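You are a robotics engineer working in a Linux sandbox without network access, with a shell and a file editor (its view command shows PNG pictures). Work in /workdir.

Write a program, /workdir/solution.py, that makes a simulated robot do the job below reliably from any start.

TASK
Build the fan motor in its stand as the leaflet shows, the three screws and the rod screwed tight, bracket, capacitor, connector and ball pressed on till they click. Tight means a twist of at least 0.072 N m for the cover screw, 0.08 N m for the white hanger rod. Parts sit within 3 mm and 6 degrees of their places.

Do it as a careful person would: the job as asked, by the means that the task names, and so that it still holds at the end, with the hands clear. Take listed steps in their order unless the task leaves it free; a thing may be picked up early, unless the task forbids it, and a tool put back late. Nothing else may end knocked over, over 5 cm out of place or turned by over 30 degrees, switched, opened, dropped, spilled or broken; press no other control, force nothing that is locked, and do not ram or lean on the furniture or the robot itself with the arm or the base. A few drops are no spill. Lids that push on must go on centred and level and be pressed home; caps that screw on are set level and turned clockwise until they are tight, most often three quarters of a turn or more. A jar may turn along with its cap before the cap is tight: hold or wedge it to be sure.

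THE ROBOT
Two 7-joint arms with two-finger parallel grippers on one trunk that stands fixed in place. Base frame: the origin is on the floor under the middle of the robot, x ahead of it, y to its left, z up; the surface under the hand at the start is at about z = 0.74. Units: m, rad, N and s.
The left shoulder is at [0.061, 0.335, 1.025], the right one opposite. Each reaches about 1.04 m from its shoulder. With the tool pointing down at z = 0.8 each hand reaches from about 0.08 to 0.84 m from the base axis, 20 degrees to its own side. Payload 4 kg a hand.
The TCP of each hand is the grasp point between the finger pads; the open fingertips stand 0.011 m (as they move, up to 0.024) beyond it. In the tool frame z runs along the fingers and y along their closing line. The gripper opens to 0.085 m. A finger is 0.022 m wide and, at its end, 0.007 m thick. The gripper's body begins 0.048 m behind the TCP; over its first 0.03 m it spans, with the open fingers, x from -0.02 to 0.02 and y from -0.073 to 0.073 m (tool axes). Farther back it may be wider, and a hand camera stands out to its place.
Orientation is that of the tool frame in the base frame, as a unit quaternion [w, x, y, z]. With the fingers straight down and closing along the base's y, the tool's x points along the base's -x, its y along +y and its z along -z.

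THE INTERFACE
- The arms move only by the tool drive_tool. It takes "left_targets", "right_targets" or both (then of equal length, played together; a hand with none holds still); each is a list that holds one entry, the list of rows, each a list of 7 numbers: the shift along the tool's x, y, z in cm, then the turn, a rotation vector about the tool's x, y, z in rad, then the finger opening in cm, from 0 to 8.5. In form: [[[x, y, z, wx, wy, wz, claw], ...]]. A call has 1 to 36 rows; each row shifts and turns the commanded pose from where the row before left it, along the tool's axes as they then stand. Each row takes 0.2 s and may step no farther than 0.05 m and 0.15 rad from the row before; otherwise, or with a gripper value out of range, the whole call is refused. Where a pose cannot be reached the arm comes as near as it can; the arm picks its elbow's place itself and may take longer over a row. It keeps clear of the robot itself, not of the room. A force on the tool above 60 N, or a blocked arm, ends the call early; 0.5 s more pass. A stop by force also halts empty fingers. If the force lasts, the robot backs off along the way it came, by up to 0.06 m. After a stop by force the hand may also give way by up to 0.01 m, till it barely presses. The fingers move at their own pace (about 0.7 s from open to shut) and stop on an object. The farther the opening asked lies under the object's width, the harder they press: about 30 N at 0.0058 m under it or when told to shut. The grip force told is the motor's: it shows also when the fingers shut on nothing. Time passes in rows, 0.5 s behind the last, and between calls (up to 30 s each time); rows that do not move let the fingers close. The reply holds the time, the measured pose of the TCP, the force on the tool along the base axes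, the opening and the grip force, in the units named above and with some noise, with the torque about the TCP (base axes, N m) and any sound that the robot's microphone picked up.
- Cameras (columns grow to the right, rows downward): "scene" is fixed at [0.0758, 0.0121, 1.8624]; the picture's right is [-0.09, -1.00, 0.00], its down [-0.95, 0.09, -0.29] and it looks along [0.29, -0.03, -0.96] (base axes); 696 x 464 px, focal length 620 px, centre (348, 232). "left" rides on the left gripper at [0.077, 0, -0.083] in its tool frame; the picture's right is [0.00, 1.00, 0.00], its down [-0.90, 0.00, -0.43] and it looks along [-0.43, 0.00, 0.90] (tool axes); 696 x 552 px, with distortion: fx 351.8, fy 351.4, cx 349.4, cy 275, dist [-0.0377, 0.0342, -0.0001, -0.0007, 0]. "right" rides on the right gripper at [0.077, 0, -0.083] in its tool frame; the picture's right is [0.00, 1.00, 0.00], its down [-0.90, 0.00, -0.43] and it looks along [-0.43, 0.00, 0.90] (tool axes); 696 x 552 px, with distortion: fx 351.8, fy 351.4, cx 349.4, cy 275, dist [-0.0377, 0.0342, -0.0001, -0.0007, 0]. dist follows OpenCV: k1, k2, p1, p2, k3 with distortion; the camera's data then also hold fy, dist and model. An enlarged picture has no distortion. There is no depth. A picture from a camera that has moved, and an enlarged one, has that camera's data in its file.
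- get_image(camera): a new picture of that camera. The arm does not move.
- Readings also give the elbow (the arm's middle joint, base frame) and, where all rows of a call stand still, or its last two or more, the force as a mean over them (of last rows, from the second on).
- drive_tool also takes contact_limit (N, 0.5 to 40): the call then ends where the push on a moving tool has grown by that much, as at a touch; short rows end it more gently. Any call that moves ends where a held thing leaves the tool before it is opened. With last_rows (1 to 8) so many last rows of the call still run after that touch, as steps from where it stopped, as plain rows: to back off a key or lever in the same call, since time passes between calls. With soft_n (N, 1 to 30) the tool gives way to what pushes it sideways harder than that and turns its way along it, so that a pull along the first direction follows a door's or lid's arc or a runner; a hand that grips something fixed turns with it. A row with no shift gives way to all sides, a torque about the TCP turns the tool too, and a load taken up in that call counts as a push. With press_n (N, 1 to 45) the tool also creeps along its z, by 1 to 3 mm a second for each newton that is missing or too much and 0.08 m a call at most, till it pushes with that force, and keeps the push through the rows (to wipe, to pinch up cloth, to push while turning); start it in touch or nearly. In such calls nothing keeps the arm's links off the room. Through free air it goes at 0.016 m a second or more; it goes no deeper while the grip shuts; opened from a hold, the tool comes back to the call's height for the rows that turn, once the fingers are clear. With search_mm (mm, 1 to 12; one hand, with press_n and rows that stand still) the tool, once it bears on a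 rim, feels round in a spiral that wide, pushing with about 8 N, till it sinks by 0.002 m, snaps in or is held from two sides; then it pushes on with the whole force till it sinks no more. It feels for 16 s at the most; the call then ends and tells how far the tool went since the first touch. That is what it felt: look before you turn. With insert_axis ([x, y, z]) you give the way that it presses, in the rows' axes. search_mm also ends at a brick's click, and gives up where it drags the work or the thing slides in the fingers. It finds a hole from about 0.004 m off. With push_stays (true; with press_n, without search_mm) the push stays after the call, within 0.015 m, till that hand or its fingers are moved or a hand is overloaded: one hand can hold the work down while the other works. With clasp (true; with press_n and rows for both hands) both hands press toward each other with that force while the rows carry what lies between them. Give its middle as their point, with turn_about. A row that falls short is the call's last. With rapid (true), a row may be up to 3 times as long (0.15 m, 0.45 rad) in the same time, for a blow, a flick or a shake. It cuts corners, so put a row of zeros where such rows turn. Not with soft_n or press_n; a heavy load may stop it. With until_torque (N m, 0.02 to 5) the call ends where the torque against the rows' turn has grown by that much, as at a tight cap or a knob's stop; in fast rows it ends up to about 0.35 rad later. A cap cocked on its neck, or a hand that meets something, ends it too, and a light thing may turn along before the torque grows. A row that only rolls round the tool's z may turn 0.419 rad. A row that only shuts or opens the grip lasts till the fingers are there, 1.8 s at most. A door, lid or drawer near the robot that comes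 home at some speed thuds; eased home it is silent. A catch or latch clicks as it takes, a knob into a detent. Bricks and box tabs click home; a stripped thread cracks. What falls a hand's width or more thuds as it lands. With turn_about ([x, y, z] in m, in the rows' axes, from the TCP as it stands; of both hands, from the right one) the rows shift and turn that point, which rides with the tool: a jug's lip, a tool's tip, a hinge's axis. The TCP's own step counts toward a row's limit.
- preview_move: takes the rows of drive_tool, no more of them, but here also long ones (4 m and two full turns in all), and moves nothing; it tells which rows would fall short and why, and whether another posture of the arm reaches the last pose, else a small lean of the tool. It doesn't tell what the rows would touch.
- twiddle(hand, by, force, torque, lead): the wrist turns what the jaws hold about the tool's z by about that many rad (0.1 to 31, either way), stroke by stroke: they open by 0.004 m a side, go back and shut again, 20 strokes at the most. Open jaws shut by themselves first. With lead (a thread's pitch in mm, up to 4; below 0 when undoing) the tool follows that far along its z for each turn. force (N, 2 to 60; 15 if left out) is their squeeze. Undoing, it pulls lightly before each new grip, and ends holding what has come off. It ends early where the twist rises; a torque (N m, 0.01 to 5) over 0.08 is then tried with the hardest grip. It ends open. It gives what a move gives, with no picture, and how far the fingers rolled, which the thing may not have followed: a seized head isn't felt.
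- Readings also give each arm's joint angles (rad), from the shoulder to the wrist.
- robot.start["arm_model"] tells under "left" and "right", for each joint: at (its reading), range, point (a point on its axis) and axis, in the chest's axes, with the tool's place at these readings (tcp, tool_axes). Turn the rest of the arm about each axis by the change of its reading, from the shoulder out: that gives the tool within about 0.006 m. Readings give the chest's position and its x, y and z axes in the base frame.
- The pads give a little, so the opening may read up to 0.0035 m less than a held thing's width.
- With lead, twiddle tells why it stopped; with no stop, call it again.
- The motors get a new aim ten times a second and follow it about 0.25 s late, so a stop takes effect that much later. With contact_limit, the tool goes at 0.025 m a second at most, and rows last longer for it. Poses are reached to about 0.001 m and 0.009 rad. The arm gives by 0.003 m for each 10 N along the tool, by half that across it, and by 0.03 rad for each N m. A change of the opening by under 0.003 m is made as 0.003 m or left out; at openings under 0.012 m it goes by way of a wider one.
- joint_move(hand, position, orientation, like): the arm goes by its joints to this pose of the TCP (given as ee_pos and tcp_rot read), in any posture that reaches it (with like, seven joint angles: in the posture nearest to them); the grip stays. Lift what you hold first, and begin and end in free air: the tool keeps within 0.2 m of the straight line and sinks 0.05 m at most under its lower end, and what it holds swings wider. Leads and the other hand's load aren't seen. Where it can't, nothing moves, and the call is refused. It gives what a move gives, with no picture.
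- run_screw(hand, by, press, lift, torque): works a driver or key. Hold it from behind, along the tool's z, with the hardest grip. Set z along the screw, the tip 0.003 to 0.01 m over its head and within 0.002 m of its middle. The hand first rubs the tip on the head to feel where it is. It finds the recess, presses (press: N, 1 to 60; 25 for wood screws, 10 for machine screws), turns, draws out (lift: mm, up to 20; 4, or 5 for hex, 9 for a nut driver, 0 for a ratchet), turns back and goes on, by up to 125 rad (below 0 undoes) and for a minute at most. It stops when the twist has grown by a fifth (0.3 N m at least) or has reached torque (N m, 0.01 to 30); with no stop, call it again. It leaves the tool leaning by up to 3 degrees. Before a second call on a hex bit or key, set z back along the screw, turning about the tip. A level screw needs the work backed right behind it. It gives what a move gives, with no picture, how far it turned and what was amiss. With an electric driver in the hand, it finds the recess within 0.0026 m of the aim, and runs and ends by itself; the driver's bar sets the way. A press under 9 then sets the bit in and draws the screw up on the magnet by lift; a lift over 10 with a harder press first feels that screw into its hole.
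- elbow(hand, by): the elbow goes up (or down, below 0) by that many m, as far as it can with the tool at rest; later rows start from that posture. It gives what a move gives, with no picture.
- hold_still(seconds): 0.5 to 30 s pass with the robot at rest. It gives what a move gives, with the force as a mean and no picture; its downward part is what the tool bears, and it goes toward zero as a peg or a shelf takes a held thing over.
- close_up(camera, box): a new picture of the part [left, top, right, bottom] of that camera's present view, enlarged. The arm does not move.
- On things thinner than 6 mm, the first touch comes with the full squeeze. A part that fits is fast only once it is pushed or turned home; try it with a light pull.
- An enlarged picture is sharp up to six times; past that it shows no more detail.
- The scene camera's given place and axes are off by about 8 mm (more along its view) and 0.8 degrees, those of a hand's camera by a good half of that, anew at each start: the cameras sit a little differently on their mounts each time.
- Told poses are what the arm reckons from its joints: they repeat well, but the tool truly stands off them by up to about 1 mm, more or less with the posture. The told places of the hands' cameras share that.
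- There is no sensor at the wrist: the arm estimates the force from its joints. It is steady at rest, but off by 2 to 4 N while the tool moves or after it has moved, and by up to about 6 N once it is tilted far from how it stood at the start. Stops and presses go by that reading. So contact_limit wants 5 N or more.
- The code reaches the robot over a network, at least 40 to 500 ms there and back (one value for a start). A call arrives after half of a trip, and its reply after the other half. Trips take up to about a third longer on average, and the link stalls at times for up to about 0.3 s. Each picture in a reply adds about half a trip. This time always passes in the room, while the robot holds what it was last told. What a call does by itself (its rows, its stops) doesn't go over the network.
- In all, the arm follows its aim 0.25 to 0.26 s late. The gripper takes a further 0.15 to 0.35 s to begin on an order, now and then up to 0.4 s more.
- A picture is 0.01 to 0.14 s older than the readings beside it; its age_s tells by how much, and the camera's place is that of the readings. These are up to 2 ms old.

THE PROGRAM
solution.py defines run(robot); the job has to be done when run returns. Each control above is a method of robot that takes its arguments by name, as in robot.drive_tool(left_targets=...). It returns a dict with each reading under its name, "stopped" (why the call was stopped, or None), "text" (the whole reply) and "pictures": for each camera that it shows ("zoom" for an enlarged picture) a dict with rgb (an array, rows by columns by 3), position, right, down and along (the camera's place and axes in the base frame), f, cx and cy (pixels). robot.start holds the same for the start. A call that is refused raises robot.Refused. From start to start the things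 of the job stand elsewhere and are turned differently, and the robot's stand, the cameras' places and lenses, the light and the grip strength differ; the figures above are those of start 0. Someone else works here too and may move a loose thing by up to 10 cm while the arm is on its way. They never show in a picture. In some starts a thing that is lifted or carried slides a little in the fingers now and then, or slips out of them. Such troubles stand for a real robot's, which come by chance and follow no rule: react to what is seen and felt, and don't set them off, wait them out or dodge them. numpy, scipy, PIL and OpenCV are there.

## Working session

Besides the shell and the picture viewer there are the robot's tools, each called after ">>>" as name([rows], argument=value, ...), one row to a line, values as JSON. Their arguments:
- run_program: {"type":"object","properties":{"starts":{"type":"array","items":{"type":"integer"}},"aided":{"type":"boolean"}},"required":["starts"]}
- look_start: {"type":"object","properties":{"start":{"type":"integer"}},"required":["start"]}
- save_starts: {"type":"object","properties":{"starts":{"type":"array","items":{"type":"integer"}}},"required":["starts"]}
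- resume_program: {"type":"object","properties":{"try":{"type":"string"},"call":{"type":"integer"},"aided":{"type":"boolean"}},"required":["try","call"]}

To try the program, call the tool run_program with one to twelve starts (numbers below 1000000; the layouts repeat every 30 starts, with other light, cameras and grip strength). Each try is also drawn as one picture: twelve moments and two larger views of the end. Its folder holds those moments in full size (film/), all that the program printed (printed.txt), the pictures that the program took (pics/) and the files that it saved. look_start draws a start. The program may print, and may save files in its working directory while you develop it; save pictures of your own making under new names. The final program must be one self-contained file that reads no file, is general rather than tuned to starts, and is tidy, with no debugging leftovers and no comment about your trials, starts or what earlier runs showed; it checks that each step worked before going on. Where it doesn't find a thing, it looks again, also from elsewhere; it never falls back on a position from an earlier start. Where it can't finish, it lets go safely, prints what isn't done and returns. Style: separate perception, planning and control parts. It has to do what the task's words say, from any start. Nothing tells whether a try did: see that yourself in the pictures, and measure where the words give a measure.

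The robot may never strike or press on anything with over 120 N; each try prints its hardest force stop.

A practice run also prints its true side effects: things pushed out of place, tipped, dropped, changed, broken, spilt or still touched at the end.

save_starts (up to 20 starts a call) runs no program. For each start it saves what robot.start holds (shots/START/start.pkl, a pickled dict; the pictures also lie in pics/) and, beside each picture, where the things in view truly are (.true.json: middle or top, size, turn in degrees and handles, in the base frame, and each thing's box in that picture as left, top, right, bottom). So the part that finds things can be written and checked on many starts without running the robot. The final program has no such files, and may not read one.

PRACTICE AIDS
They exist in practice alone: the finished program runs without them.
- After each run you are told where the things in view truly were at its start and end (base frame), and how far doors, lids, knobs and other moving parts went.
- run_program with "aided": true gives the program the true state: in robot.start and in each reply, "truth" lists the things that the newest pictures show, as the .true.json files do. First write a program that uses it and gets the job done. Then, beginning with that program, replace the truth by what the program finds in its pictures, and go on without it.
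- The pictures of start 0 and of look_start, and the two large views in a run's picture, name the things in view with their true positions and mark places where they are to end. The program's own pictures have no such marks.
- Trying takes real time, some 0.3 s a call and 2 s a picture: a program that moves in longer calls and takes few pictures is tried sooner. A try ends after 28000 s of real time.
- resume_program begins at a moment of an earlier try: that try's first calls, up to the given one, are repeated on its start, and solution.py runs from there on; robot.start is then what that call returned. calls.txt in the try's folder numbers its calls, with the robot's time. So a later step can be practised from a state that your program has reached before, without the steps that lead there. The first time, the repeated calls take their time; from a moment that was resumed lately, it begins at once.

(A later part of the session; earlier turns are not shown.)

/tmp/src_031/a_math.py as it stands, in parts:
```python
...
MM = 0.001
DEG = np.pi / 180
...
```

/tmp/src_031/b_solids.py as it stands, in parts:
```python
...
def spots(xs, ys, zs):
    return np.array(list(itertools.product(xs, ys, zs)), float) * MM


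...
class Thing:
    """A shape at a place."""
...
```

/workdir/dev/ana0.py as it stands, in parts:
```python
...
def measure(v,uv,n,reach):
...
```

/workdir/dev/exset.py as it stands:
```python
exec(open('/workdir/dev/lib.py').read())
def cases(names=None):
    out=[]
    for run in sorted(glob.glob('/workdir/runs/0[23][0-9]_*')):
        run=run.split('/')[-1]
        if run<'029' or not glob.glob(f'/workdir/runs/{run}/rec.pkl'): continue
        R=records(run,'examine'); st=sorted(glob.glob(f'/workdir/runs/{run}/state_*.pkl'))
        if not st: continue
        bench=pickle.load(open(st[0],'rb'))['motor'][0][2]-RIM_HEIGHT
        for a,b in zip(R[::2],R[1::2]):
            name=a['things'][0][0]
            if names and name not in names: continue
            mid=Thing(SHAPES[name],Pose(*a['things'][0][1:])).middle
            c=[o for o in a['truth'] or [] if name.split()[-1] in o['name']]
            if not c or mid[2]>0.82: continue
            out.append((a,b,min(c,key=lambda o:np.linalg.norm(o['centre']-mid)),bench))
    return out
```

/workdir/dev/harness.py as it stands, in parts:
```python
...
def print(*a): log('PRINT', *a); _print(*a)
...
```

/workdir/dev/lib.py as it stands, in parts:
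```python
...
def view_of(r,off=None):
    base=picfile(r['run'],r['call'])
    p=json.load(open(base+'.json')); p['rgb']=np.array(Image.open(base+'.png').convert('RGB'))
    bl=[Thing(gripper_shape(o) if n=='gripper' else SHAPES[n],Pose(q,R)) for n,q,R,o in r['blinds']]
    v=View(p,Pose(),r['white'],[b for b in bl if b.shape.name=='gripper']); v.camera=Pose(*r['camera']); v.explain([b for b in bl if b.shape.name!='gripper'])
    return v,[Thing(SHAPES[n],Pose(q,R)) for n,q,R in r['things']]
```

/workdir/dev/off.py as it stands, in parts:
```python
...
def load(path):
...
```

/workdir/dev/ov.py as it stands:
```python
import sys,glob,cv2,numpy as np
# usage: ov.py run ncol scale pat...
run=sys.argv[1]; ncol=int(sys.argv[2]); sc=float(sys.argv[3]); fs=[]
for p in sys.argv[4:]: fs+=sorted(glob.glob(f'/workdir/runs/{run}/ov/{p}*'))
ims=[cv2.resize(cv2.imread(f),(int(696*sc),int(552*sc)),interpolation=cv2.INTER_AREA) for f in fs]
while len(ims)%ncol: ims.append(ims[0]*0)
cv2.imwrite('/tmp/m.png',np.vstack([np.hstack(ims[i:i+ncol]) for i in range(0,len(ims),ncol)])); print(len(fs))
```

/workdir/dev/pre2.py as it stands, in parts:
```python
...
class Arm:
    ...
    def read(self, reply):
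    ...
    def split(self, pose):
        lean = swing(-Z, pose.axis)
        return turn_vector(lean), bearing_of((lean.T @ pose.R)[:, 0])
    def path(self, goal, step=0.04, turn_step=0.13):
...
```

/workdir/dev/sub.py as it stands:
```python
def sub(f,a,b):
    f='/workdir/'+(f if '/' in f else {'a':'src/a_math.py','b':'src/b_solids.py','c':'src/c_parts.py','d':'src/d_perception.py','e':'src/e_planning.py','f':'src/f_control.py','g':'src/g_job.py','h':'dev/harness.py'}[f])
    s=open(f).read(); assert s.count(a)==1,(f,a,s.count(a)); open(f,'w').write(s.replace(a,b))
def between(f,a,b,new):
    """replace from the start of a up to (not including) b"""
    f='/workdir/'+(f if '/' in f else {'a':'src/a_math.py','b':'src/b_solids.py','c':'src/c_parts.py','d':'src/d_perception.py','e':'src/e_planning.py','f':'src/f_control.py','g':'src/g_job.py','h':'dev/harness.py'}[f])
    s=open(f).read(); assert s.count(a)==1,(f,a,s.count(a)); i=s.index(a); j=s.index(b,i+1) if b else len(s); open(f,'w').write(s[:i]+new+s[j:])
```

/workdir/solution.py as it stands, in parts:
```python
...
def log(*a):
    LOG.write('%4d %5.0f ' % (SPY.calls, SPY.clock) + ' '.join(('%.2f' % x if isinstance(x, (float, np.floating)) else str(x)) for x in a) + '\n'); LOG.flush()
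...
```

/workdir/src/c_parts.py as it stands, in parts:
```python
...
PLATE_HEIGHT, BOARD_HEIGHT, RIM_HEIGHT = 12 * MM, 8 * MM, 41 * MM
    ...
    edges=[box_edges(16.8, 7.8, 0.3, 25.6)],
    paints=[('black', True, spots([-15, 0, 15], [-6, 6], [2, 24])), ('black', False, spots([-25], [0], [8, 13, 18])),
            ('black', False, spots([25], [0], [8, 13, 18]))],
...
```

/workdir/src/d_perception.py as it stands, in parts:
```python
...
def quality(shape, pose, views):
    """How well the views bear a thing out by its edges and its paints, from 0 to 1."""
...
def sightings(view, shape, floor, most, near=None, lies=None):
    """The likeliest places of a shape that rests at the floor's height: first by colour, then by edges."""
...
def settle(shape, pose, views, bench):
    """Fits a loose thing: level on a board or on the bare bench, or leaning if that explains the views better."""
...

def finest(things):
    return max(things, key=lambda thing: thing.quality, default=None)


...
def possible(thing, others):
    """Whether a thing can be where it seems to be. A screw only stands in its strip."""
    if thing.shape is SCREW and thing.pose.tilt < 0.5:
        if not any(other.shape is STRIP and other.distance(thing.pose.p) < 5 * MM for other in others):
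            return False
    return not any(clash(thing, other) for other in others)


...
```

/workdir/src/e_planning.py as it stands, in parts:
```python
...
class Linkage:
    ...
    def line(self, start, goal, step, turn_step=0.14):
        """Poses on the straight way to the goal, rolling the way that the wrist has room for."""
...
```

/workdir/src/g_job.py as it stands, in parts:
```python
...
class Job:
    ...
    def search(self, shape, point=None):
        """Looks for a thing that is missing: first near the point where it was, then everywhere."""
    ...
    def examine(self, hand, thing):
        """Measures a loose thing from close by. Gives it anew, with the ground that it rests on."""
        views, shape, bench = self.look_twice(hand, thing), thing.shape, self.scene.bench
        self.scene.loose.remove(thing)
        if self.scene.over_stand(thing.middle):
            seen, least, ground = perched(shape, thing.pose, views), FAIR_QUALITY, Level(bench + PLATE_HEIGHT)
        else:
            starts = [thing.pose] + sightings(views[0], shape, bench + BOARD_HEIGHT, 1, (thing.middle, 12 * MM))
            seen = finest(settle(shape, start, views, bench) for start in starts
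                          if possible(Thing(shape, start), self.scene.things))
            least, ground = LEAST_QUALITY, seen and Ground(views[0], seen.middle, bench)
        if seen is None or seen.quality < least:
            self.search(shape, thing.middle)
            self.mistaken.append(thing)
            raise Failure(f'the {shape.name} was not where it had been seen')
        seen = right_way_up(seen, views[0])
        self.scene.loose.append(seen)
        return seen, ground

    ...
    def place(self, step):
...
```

```bash
cd /workdir && cat > /tmp/e4.py <<'EOF'
import sys; sys.path.insert(0,'dev')
from sub import *
sub('d','''def finest(things):''','''def measure(thing, views, bench, others):
    """A loose thing as close views show it; if they do not bear it out well, the best match near its place."""
    shape, floor = thing.shape, bench + BOARD_HEIGHT
    seen = [settle(shape, thing.pose, views, bench)]
    if seen[0].quality < 0.75:
        seen += [settle(shape, pose, views, bench) for view in views
                 for pose in sightings(view, shape, floor, 1 + (len(shape.lies) > 1), (thing.middle, 20 * MM))]
    return finest(thing for thing in seen if possible(thing, others))


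def finest(things):''')
sub('g','''            starts = [thing.pose] + sightings(views[0], shape, bench + BOARD_HEIGHT, 1, (thing.middle, 12 * MM))
            seen = finest(settle(shape, start, views, bench) for start in starts
                          if possible(Thing(shape, start), self.scene.things))
''','''            seen = measure(thing, views, bench, self.scene.things)
''')
sub('c',"spots([-15, 0, 15], [-6, 6], [2, 24])","spots([-14, -7, 0, 7, 14], [-5, 5], [26])")
EOF
python3 /tmp/e4.py; cat > /tmp/t6.py <<'EOF'
exec(open('/workdir/dev/exset.py').read())
cv2.setNumThreads(1)
C=cases(sys.argv[3:])[int(sys.argv[1])::int(sys.argv[2])]
for a,b,tr,bench in C:
    va,(t,)=view_of(a); vb,_=view_of(b); t0=time.time()
    r=measure(t,[va,vb],bench,[x for x in va.blinds if x.shape.name!='gripper'])
    print(t.shape.name,a['run'][1:],a['at'],'was %.2f t%.0f'%(quality(t.shape,t.pose,[va,vb]),t.pose.tilt/DEG),'truth t',tr['tilt'], 'now',r and '%.2f t%.0f d%s'%(r.quality,r.pose.tilt/DEG,((r.middle-tr['centre'])*1e3).round(1)),'%.0fs'%(time.time()-t0),flush=True)
EOF
(python3 /tmp/t6.py 0 2 capacitor > /tmp/o1.txt &  python3 /tmp/t6.py 1 2 capacitor > /tmp/o2.txt; wait); cat /tmp/o1.txt /tmp/o2.txt | sort | cut -c1-170
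```

```text
capacitor 29_start5 658 was 0.76 t0 truth t 0 now 0.76 t0 d[ 1.3 -0.4  0.3] 0s
capacitor 29_start5 716 was 0.75 t0 truth t 0 now 0.82 t1 d[ 0.6 -0.2 -0.6] 0s
capacitor 30_start0 718 was 0.72 t0 truth t 0 now 0.72 t0 d[-1.2 -0.4  0. ] 2s
capacitor 30_start2 849 was 0.73 t90 truth t 90 now 0.73 t90 d[ 0.  -0.2  0.2] 2s
capacitor 30_start2 857 was 0.70 t90 truth t 90 now 0.73 t90 d[ 0.1 -0.2  0.2] 2s
capacitor 30_start2 865 was 0.63 t90 truth t 90 now 0.63 t90 d[-0.5 -0.   0.2] 2s
capacitor 30_start2 873 was 0.61 t90 truth t 90 now 0.61 t90 d[-0.5 -0.3  0.2] 2s
capacitor 30_start2 881 was 0.67 t90 truth t 90 now 0.67 t90 d[-0.2  0.   0.2] 2s
capacitor 30_start2 889 was 0.66 t90 truth t 90 now 0.66 t90 d[-0.2  0.   0.2] 2s
capacitor 30_start2 897 was 0.73 t90 truth t 90 now 0.73 t90 d[-0.1 -0.1  0.2] 2s
capacitor 30_start2 905 was 0.73 t90 truth t 90 now 0.73 t90 d[-0.2 -0.1  0.2] 2s
capacitor 30_start2 913 was 0.64 t90 truth t 90 now 0.64 t90 d[-0.5 -0.1  0.2] 2s
capacitor 30_start2 921 was 0.68 t90 truth t 90 now 0.68 t90 d[-0.1 -0.   0.2] 2s
capacitor 30_start7 806 was 0.71 t90 truth t 90 now 0.71 t90 d[ 0.5 -0.4  0.6] 2s
capacitor 30_start7 815 was 0.72 t90 truth t 90 now 0.72 t90 d[-0.2 -0.   0.6] 2s
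capacitor 30_start7 832 was 0.71 t90 truth t 90 now 0.71 t90 d[ 0.4 -0.4  0.6] 2s
capacitor 30_start7 842 was 0.65 t90 truth t 90 now 0.65 t90 d[-0.4 -0.2  0.6] 2s
capacitor 30_start7 859 was 0.71 t90 truth t 90 now 0.71 t90 d[ 0.4 -0.4  0.6] 2s
capacitor 30_start7 869 was 0.67 t90 truth t 90 now 0.67 t90 d[-0.  -0.1  0.6] 2s
capacitor 31_start1 787 was 0.68 t0 truth t 0 now 0.70 t0 d[-0.4  0.3  1. ] 2s
capacitor 31_start1 795 was 0.76 t0 truth t 0 now 0.76 t0 d[-0.2  0.2  1. ] 0s
capacitor 31_start14 1023 was 0.73 t90 truth t 90 now 0.73 t90 d[-1.3  0.4  0.2] 2s
capacitor 31_start14 729 was 0.42 t0 truth t 90 now 0.75 t90 d[-1.3  0.   0.2] 2s
capacitor 31_start14 878 was 0.53 t21 truth t 90 now 0.67 t90 d[-1.   0.9  0.2] 1s
capacitor 31_start2 884 was 0.70 t90 truth t 90 now 0.68 t90 d[ 0.4 -0.9  0.1] 2s
capacitor 31_start2 904 was 0.57 t90 truth t 90 now 0.53 t90 d[ 0.3 -1.4  0.1] 2s
capacitor 31_start2 928 was 0.58 t0 truth t 0 now 0.58 t0 d[-0.5 -0.3  0.1] 2s
capacitor 31_start7 723 was 0.62 t90 truth t 90 now 0.62 t90 d[ 0.4 -0.7  0.7] 1s
capacitor 31_start7 731 was 0.61 t90 truth t 90 now 0.61 t90 d[ 0.2 -1.4  0.7] 2s
capacitor 31_start7 754 was 0.76 t0 truth t 0 now 0.76 t0 d[0.7 0.5 0.7] 0s
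capacitor 31_start8 654 was 0.74 t17 truth t 0 now 0.63 t0 d[-0.  -1.1  0.3] 2s
capacitor 31_start8 668 was 0.66 t0 truth t 0 now 0.66 t0 d[ 0.3 -0.7  0.3] 2s
```

```bash
cd /workdir && ls shots | tr '\n' ' '; python3 - <<'EOF'
import json,glob
f=sorted(glob.glob('/workdir/shots/17/**/*scene*.true.json',recursive=True))[0]
d=json.load(open(f)); T=d['things'] if isinstance(d,dict) else d
for t in T: print({k:v for k,v in t.items() if k in('name','centre','size','yaw','tilt','top')})
print(f)
EOF
```

```text
0 1 10 11 12 13 14 15 16 17 18 19 2 20 21 22 23 24 25 26 27 28 29 3 4 5 6 7 8 9 {'name': 'ball bearing', 'centre': [0.488, 0.263, 0.753], 'size': [0.035, 0.035, 0.011], 'yaw': -90.0, 'tilt': 0}
{'name': 'rotor ring', 'centre': [0.553, 0.483, 0.755], 'size': [0.124, 0.124, 0.014], 'yaw': -90.0, 'tilt': 0}
{'name': 'wound stator', 'centre': [0.703, 0.483, 0.802], 'size': [0.1, 0.1, 0.104], 'yaw': -90.0, 'tilt': 0}
{'name': 'brass spacer', 'centre': [0.686, 0.582, 0.745], 'size': [0.022, 0.021, 0.01], 'yaw': 133.0, 'tilt': 0}
{'name': 'ball bearing', 'centre': [0.488, 0.333, 0.753], 'size': [0.035, 0.035, 0.011], 'yaw': -90.0, 'tilt': 0}
{'name': 'upper motor cover', 'centre': [0.667, 0.318, 0.766], 'size': [0.154, 0.154, 0.037], 'yaw': -90.0, 'tilt': 0}
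{'name': 'black collar', 'centre': [0.486, -0.23, 0.757], 'size': [0.022, 0.021, 0.018], 'yaw': -147.0, 'tilt': 0}
{'name': 'white bell cover', 'centre': [0.713, -0.078, 0.783], 'size': [0.11, 0.11, 0.07], 'yaw': -90.0, 'tilt': 0}
{'name': 'cover screw', 'centre': [0.469, -0.151, 0.752], 'size': [0.009, 0.009, 0.02], 'yaw': -169.0, 'tilt': 81}
{'name': 'cover screw', 'centre': [0.524, -0.029, 0.751], 'size': [0.009, 0.009, 0.02], 'yaw': 79.0, 'tilt': 81}
{'name': 'cover screw', 'centre': [0.485, -0.016, 0.751], 'size': [0.009, 0.009, 0.02], 'yaw': 48.0, 'tilt': 77}
{'name': 'clip bracket', 'centre': [0.613, -0.068, 0.755], 'size': [0.076, 0.04, 0.014], 'yaw': -90.0, 'tilt': 0}
{'name': 'black box capacitor', 'centre': [0.613, -0.148, 0.761], 'size': [0.016, 0.034, 0.026], 'yaw': -90.0, 'tilt': 0}
{'name': 'blue connector', 'centre': [0.739, -0.297, 0.757], 'size': [0.016, 0.028, 0.018], 'yaw': -7.0, 'tilt': 0}
{'name': 'white hanger rod', 'centre': [0.728, -0.183, 0.807], 'size': [0.028, 0.028, 0.118], 'yaw': -90.0, 'tilt': 0}
{'name': 'black hanger ball', 'centre': [0.7, -0.238, 0.759], 'size': [0.047, 0.047, 0.022], 'yaw': 103.0, 'tilt': 0}
/workdir/shots/17/pics/000_scene.true.json
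```

```bash
cd /workdir && python3 - <<'EOF'
import json,glob,cv2,numpy as np
org={17:(.6,.1),4:(.4,0),6:(.45,-.05),1:(.55,.15)}
ims=[]
for s,(ox,oy) in org.items():
    c=json.load(open(f'shots/{s}/pics/000_scene.json')); im=cv2.imread(f'shots/{s}/pics/000_scene.png')
    R=np.array([c['right'],c['down'],c['along']]); m=np.array([ox+.0178,oy+.007,.74])
    xs=np.arange(0.4,-0.4,-0.002); ys=np.arange(0.75,-0.75,-0.002)
    P=np.stack(np.broadcast_arrays(xs[:,None],ys[None,:],0*xs[:,None]),-1)+m
    q=(P-c['position'])@R.T; u=q[...,:2]/q[...,2:]*c['f']+[c['cx'],c['cy']]
    o=cv2.remap(im,u.astype(np.float32),None,cv2.INTER_LINEAR)
    for x in (-0.3,-0.2,-.11,.11,0.2): cv2.line(o,(0,int((0.4-x)/.002)),(749,int((0.4-x)/.002)),(0,0,255),1); cv2.putText(o,str(x),(2,int((0.4-x)/.002)-2),0,.4,(0,255,255))
    for y in (-.6,-.42,-.17,.17,.42,.6): cv2.line(o,(int((0.75-y)/.002),0),(int((0.75-y)/.002),399),(0,0,255),1)
    ims.append(o)
cv2.imwrite('/tmp/m.png',np.vstack([np.hstack(ims[:2]),np.hstack(ims[2:])]))
EOF
```

```text
(no output)
```

View /tmp/m.png

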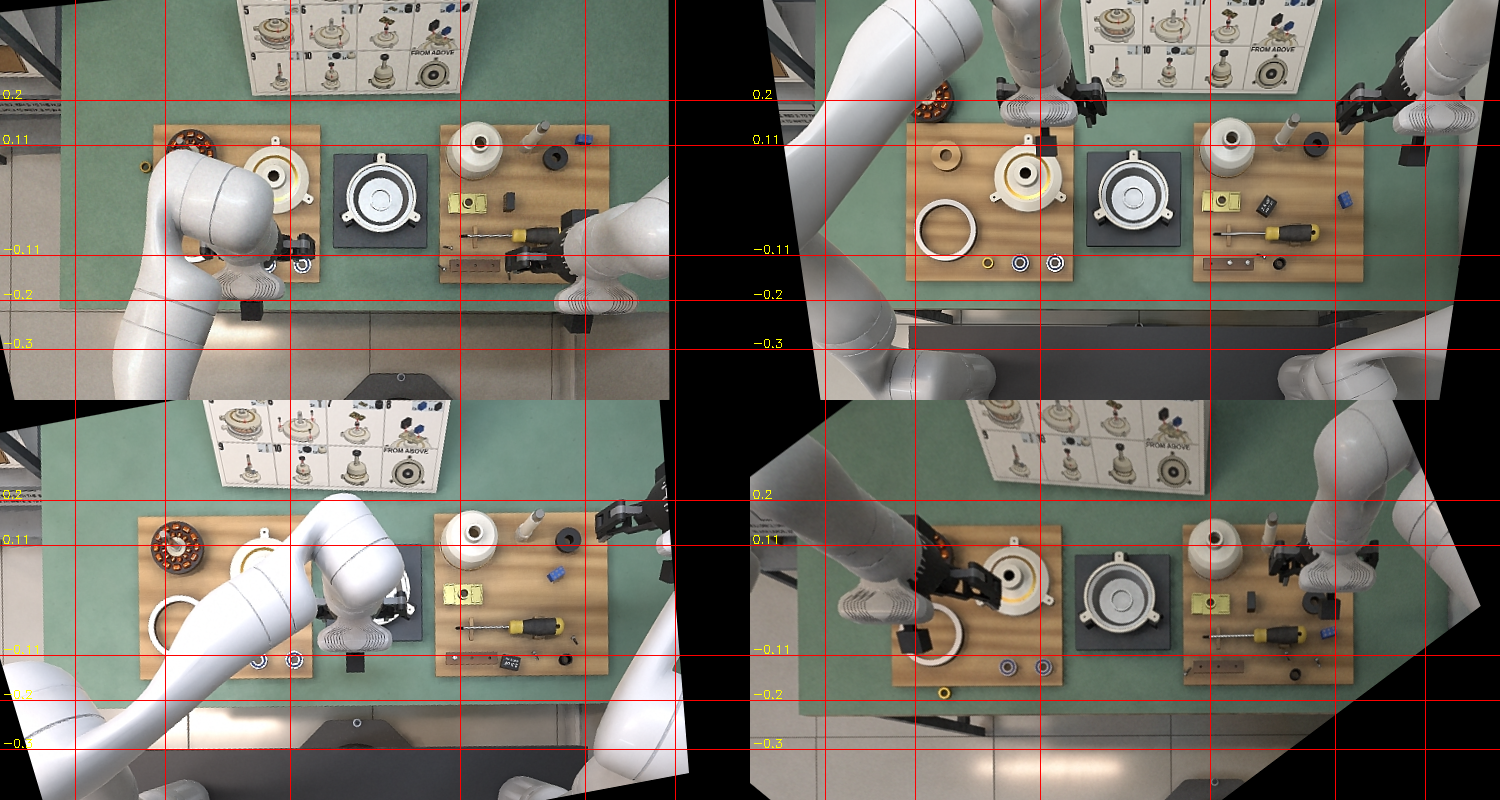

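```bash
cd /workdir && grep -H "slipped" runs/02[6-9]*/log.txt runs/03*/log.txt | grep PRINT | sed 's/runs\///; s/\/log.txt//' | cut -c1-120; for f in runs/02[6-9]*/log.txt runs/03*/log.txt; do grep -c "picked" $f; done | paste -sd+ | bc
```

```text
bash: bc: command not found
```

```bash
cd /workdir && grep -H "PRINT" runs/02[6-9]*/log.txt runs/03*/log.txt | sed 's/runs\///; s/\/log.txt//' | cut -c1-170 | awk '{k=$1 $5 $6 $7 $8 $9 $10; if(k!=p)print; p=k}' | head -80; cat runs/02[6-9]*/log.txt runs/03*/log.txt | grep -c picked
```

```text
026_start0: 131   280 PRINT stator: the stator has moved
026_start0: 141   295 PRINT stator: the stator was not where it had been seen
026_start6: 195   367 PRINT upper bearing: the left hand was stopped: stopped in row 6 (left hand): the held thing left the tool; the commanded pose is now the measured o
026_start6: 213   395 PRINT upper bearing: the fingers missed the bearing
026_start6: 227   416 PRINT upper bearing: the left hand was stopped: stopped in row 5 (left hand): the held thing left the tool; the commanded pose is now the measured o
026_start6: 416   826 PRINT screw 1: the right hand cannot reach [ 0.5 -0.   0.8]
026_start6: 433   855 PRINT screw 1: the hands cannot meet to pass the screw
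026_start6: 582  1173 PRINT screw 2: the hands cannot meet to pass the screw
026_start6: 624  1239 PRINT screw 2: the right hand was stopped: stopped in row 5 (right hand): the held thing left the tool; the commanded pose is now the measured one
026_start6: 662  1295 PRINT screw 2: the hands cannot meet to pass the screw
028_start0: 485   992 PRINT screw 1: screw 1 does not come tight
028_start0: 579  1195 PRINT screw 2: the right hand was stopped: stopped in row 4 (right hand): the held thing left the tool; the commanded pose is now the measured one
029_start1: 122   246 PRINT rotor ring: the rotor ring is not on its seat
029_start1: 276   517 PRINT rotor ring: no rotor ring is to be found
029_start10:  80   229 PRINT lower bearing: the lower bearing cannot be put in as it is held
029_start11: 275   575 PRINT screw 1: the screw was not where it had been seen
029_start17: 257   587 PRINT screw 1: the right hand was stopped: stopped in row 4 (right hand): the held thing left the tool; the commanded pose is now the measured one
029_start17: 321   713 PRINT screw 1: the screw 1 cannot be put in as it is held
029_start17: 342   754 PRINT screw 1: the hands cannot meet to pass the screw
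029_start4: 487  1035 PRINT screw 3: the screw was not where it had been seen
029_start4: 562  1166 PRINT screw 3: the right hand missed the screw
029_start4: 685  1457 PRINT collar: the collar cannot be put in as it is held
029_start4: 737  1557 PRINT collar: the collar is not on its seat
029_start4: 792  1652 PRINT collar: the collar was not where it had been seen
029_start4: 967  1940 PRINT collar: no collar is to be found
029_start4:1033  2052 PRINT collar: no collar is to be found
029_start5: 105   186 PRINT rotor ring: the left hand was stopped: stopped in row 1 (left hand): the held thing left the tool; the commanded pose is now the measured one
029_start5: 448   880 PRINT screw 3: the screw was not where it had been seen
029_start5: 463   904 PRINT screw 3: the fingers missed the screw
029_start5: 645  1280 PRINT bracket: the right hand cannot reach [0.5 0.1 0.9]
029_start5: 676  1330 PRINT capacitor: the right hand cannot reach [0.5 0.1 0.9]
029_start5: 682  1339 PRINT capacitor: the capacitor is not on its seat
029_start5: 733  1434 PRINT capacitor: the left hand cannot reach [0.5 0.1 0.9]
029_start5: 768  1493 PRINT connector: the right hand cannot reach [0.5 0.  0.9]
029_start5: 780  1514 PRINT connector: the connector is not on its seat
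029_start5: 914  1709 PRINT connector: no connector is to be found
029_start5:1051  1914 PRINT connector: no connector is to be found
029_start5:1119  2015 PRINT connector: no connector is to be found
029_start5:1188  2119 PRINT connector: no connector is to be found
029_start5:1256  2223 PRINT connector: no connector is to be found
029_start5:1326  2330 PRINT connector: no connector is to be found
029_start5:1397  2438 PRINT connector: no connector is to be found
030_start0: 250   522 PRINT upper cover: the upper cover has moved
030_start0: 262   540 PRINT upper cover: the upper cover was not where it had been seen
030_start17: 499  1194 PRINT screw 3: the fingers missed the screw
030_start17: 505  1201 PRINT screw 3: there is no room for the fingers at the screw
030_start17: 553  1262 PRINT giving up at the screw 3; not done: screw 3, collar, bracket, capacitor, connector, rod, bell, ball
030_start2:  77   190 PRINT lower bearing: the left hand was stopped: stopped in row 5 (left hand): the held thing left the tool; the commanded pose is now the measured o
030_start2: 206   430 PRINT spacer: the left hand was stopped: stopped in row 5 (left hand): the held thing left the tool; the commanded pose is now the measured one
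030_start2: 349   698 PRINT screw 1: the right hand was stopped: stopped in row 4 (right hand): the held thing left the tool; the commanded pose is now the measured one
030_start2: 498  1066 PRINT screw 2: the right hand was stopped: stopped in row 4 (right hand): the held thing left the tool; the commanded pose is now the measured one
030_start2: 851  1916 PRINT capacitor: the right hand was stopped: stopped in row 10 (right hand): the arm was blocked (upper arm on something outside); the commanded pos
030_start2: 923  2054 PRINT giving up at the capacitor; not done: capacitor, connector, rod, bell, ball
030_start7: 146   266 PRINT stator: the fingers met something at the stator
030_start7: 519  1015 PRINT screw 3: the right hand was stopped: stopped in row 11 (right hand): the arm was blocked (upper arm on something outside); the commanded pose 
030_start7: 820  1585 PRINT capacitor: the left hand cannot reach [ 0.3 -0.2  0.8]
030_start7: 902  1721 PRINT giving up at the capacitor; not done: capacitor, connector, rod, bell, ball
031_start1: 391   829 PRINT screw 2: the screw was not where it had been seen
031_start1: 986  2186 PRINT ball: the ball was not where it had been seen
031_start10: 377   868 PRINT screw 2: the right hand was stopped: stopped in row 4 (right hand): the held thing left the tool; the commanded pose is now the measured one
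031_start10: 427   969 PRINT screw 2: the right hand cannot reach [0.4 0.1 1.1]
031_start10: 451  1006 PRINT giving up at the screw 2; not done: screw 2, screw 3, collar, bracket, capacitor, connector, rod, bell, ball
031_start14: 391   748 PRINT screw 2: the right hand was stopped: stopped in row 5 (right hand): the held thing left the tool; the commanded pose is now the measured one
031_start14: 859  1664 PRINT capacitor: the capacitor does not go in
031_start14: 981  1876 PRINT capacitor: the capacitor is not on its seat
031_start14: 997  1909 PRINT capacitor: the capacitor was not where it had been seen
031_start17: 726  1781 PRINT collar: the left hand cannot reach [0.3 0.6 1.3]
031_start17: 736  1798 PRINT collar: there is no room to lay down the collar
031_start17: 742  1813 PRINT giving up at the collar; not done: collar, bracket, capacitor, connector, rod, bell, ball
031_start19: 281   502 PRINT screw 1: the right hand was stopped: stopped in row 5 (right hand): the held thing left the tool; the commanded pose is now the measured one
031_start19: 511   919 PRINT screw 1: the screw 1 does not go in
031_start19: 739  1345 PRINT screw 1: the screw was not where it had been seen
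031_start19: 912  1688 PRINT screw 1: the screw 1 does not go in
031_start19: 934  1720 PRINT screw 1: the screw was not where it had been seen
031_start19: 978  1780 PRINT giving up at the screw 1; not done: screw 1, screw 2, screw 3, collar, bracket, capacitor, connector, rod, bell, ball
031_start2:  74   189 PRINT lower bearing: the bearing has moved
031_start2:  86   205 PRINT lower bearing: the bearing was not where it had been seen
031_start2: 270   567 PRINT upper cover: the left hand was stopped: stopped in row 5 (left hand): the held thing left the tool; the commanded pose is now the measured one
031_start2:1153  2764 PRINT ball: the ball is not on its seat
031_start2:1318  3065 PRINT ball: no ball is to be found
299
```

```bash
cd /workdir && python3 - <<'EOF'
import re,glob,collections
S=collections.defaultdict(list)
for f in sorted(glob.glob('runs/031_*/log.txt')):
    for l in open(f):
        m=re.search(r'regard (.*) shift \((.*?)\) turn (\S+) edges \[(.*?)\].* q (\S+) eye',l)
        if m:
            e=[float(x) for x in m[4].split(',')]
            S[m[1]].append((e[0],float(m[5]),float(m[3]),f[14:16].strip('/')+'@'+l.split()[0]))
for k,v in S.items():
    v.sort(); print(k,len(v),'own lowest',[(a,d) for a,b,c,d in v[:4]],'median',v[len(v)//2][0],'| q lowest',sorted((b,d) for a,b,c,d in v)[:3],'| turns',sorted([abs(c) for a,b,c,d in v])[-3:])
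EOF
```

```text
bearing 20 own lowest [(0.93, '14@84'), (0.94, '10@86'), (0.94, '17@89'), (0.94, '19@86')] median 0.96 | q lowest [(0.67, '4@84'), (0.68, '10@86'), (0.69, '17@89')] | turns [0.0, 1.7, 2.4]
rotor ring 10 own lowest [(0.6, '10@119'), (0.61, '22@117'), (0.61, '8@116'), (0.65, '1@119')] median 0.69 | q lowest [(0.56, '17@122'), (0.58, '10@119'), (0.63, '7@116')] | turns [0.7, 1.0, 1.5]
stator 11 own lowest [(0.19, '17@155'), (0.6, '10@153'), (0.64, '7@150'), (0.64, '2@177')] median 0.67 | q lowest [(0.43, '7@164'), (0.44, '7@150'), (0.45, '19@154')] | turns [1.6, 1.9, 12.2]
spacer 10 own lowest [(0.58, '2@210'), (0.63, '19@187'), (0.67, '10@186'), (0.68, '22@184')] median 0.69 | q lowest [(0.52, '17@188'), (0.53, '2@210'), (0.59, '19@187')] | turns [0.0, 0.0, 0.0]
upper cover 10 own lowest [(0.77, '17@256'), (0.77, '2@300'), (0.81, '22@252'), (0.82, '14@251')] median 0.83 | q lowest [(0.55, '17@256'), (0.61, '22@252'), (0.63, '4@251')] | turns [0.2, 0.2, 0.3]
screw 105 own lowest [(0.18, '17@622'), (0.19, '17@572'), (0.19, '17@542'), (0.21, '17@562')] median 0.62 | q lowest [(0.32, '17@572'), (0.34, '17@542'), (0.35, '17@562')] | turns [0.0, 0.0, 0.0]
collar 6 own lowest [(0.52, '2@818'), (0.59, '14@672'), (0.62, '1@717'), (0.74, '7@655')] median 0.74 | q lowest [(0.41, '2@818'), (0.56, '8@598'), (0.57, '14@672')] | turns [0.0, 0.0, 0.0]
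bracket 5 own lowest [(0.76, '1@764'), (0.78, '2@861'), (0.79, '7@700'), (0.84, '14@708')] median 0.79 | q lowest [(0.65, '14@708'), (0.67, '2@861'), (0.72, '7@700')] | turns [0.0, 0.9, 0.9]
capacitor 24 own lowest [(0.46, '14@894'), (0.55, '14@934'), (0.56, '14@954'), (0.58, '14@745')] median 0.63 | q lowest [(0.39, '14@855'), (0.4, '14@835'), (0.45, '14@795')] | turns [0.0, 0.9, 23.9]
connector 4 own lowest [(0.74, '2@981'), (0.76, '7@811'), (0.78, '1@849'), (0.88, '8@721')] median 0.78 | q lowest [(0.52, '2@981'), (0.71, '7@811'), (0.72, '1@849')] | turns [0.0, 0.0, 0.0]
rod 7 own lowest [(0.37, '7@1082'), (0.42, '8@757'), (0.44, '7@1395'), (0.44, '7@913')] median 0.44 | q lowest [(0.41, '2@1019'), (0.42, '7@1082'), (0.44, '8@757')] | turns [0.0, 0.3, 1.0]
bell 3 own lowest [(0.47, '2@1095'), (0.47, '1@962'), (0.71, '8@825')] median 0.47 | q lowest [(0.5, '8@825'), (0.51, '2@1095'), (0.63, '1@962')] | turns [0.0, 0.0, 0.5]
ball 3 own lowest [(0.21, '2@1131'), (0.64, '1@1008'), (0.74, '8@860')] median 0.64 | q lowest [(0.44, '2@1131'), (0.53, '8@860'), (0.64, '1@1008')] | turns [0.0, 0.0, 0.0]
```

```bash
cd /workdir && W=220 dev/lg 031_start17 505 665 "moved (left|right)|sank|elbow" | head -50; python3 dev/ov.py 031_start17 3 0.7 0542 0622 0632
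```

```text
 510 1246 examined right screw q 0.67 (612.9 -303.3 751.7) tilt 81.0 yaw 178.2 moved (0.0 0.5 0.8) truth d(-1.1 0.7 0.7) t81 y-61.0
 510 1246 grasp pass right in footing (-13.0 0.0 24.6) lean 0 tilt 0 roll -5 open 19.00
 514 1251 hover (-0.1 -0.2 0.0) edge 0.41
 515 1255 sank right left 0.00 at (625.9 -303.6 772.2)
 517 1259 picked opening 4.10 in hand (-3.5 0 22.9) grip 31.80
 525 1278 spotted (0.0 -1.7 -0.8) [ 0.4 1.3 -1.3] [0.86, 0.7] truth d(-0.2 -0.7 -0.3) t46 y-103.0
 533 1295 passed; in hand (-0.1 0.0 36.6) opening 8.70
 542 1316 regard screw shift (2.9 -1.3 0.0) turn 0 edges [0.19, 0.51] spot (-4.1 1.0 -0.1) (1.7 -22.3 0.4) q 0.34 eye -174 truth d(0.8 3.6 0) t2 y-48.0
 542 1316 remeasured upper cover (-1.2 -1.0 0.0) yaw -0.1 edges [0.25]
 545 1322 sank left left 22.90 at (578.6 35.7 828.2)
 545 1322 over seat 14.90
 552 1340 regard screw shift (-2.4 0.5 -1.5) turn 0.0 edges [0.28, 0.59] spot (-2.6 0.7 -1.8) (2.6 1.4 0) q 0.42 eye -174 truth d(0.0 0.4 0.4) t2 y-49.0
 552 1340 remeasured upper cover (-0.3 -0.1 0.0) yaw -0.1 edges [0.24]
 555 1346 sank left left 24.30 at (579.8 37.7 828.1)
 555 1346 over seat 16.30
 562 1363 regard screw shift (-0.7 -0.2 0) turn 0.0 edges [0.21, 0.53] spot (-8.1 0.8 -5.4) (1.5 2.5 0) q 0.35 eye -173 truth d(-0.1 0.4 0.9) t2 y-50.0
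 562 1363 remeasured upper cover (-0.1 0.4 0.0) yaw -0.1 edges [0.24]
 565 1369 sank left left 24.20 at (580.7 38.7 828.0)
 565 1369 over seat 16.20
 572 1386 regard screw shift (2.7 -0.1 0.0) turn 0 edges [0.19, 0.22] spot (-7.6 0.8 -5.5) (1.3 3.4 0.0) q 0.32 eye -173 truth d(0.9 2.4 0.2) t2 y-50.0
 572 1386 remeasured upper cover (0.2 -0.2 0.0) yaw -0.1 edges [0.24]
 575 1392 sank left left 24.00 at (578.3 36.1 827.8)
 575 1392 over seat 16.00
 582 1410 regard screw shift (-3.0 0.3 0) turn 0 edges [0.23, 0.48] spot (-2.6 0.3 -0.4) (2.5 1.1 0) q 0.39 eye -173 truth d(-0.9 0 0.6) t2 y-50.0
 582 1410 remeasured upper cover (0 -0.1 0.0) yaw -0.1 edges [0.24]
 585 1416 sank left left 23.70 at (580.0 39.8 827.5)
 585 1416 over seat 15.70
 592 1433 regard screw shift (0 -0.1 0) turn 0.0 edges [0.25, 0.52] spot (0.8 1.2 0.0) (-0.4 2.6 0) q 0.38 eye -173 truth d(-1.1 -0.6 0.8) t2 y-51.0
 592 1433 remeasured upper cover (0.0 0.1 0) yaw -0.1 edges [0.24]
 595 1439 sank left left 24.00 at (580.5 38.1 827.8)
 595 1439 over seat 16.00
 602 1456 regard screw shift (-0.1 -0.1 0) turn 0.0 edges [0.24, 0.52] spot (-7.9 0.7 -5.0) (2.8 -1.1 0.0) q 0.37 eye -173 truth d(-1.5 0.4 0.5) t2 y-51.0
 602 1456 remeasured upper cover (-0.4 -0.2 0.0) yaw -0.1 edges [0.24]
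 605 1462 sank left left 24.20 at (581.3 39.7 828.0)
 605 1462 over seat 16.20
 612 1479 regard screw shift (-0.5 0 0) turn 0 edges [0.23, 0.51] spot (-7.6 0.5 -5.1) (2.1 2.0 0) q 0.38 eye -173 truth d(-1.5 -0.6 0.6) t2 y-51.0
 612 1479 remeasured upper cover (0.2 0.3 0) yaw -0.1 edges [0.25]
 615 1485 sank left left 24.20 at (580.4 40.4 828.0)
 615 1485 over seat 16.20
 622 1502 regard screw shift (0.5 0.4 0) turn 0 edges [0.18, 0.47] spot (-8.7 1.2 -6.5) (1.3 2.4 0) q 0.35 eye -173 truth d(-0.7 0.2 1.3) t2 y-51.0
 622 1502 remeasured upper cover (0.1 -0.2 0.0) yaw 0 edges [0.25]
 625 1509 sank left left 13.00 at (579.2 39.1 816.8)
 625 1509 over seat 5.00
 632 1522 sank left left 9.90 at (579.6 38.7 824.4)
 633 1523 gauged 3.90
 637 1531 !! elbow ['elbow']
 639 1535 sank left left 0.00 at (583.0 34.4 818.6)
 641 1542 !! elbow ['elbow']
 644 1558 !! elbow ['elbow']
 646 1568 !! elbow ['elbow']
6
```

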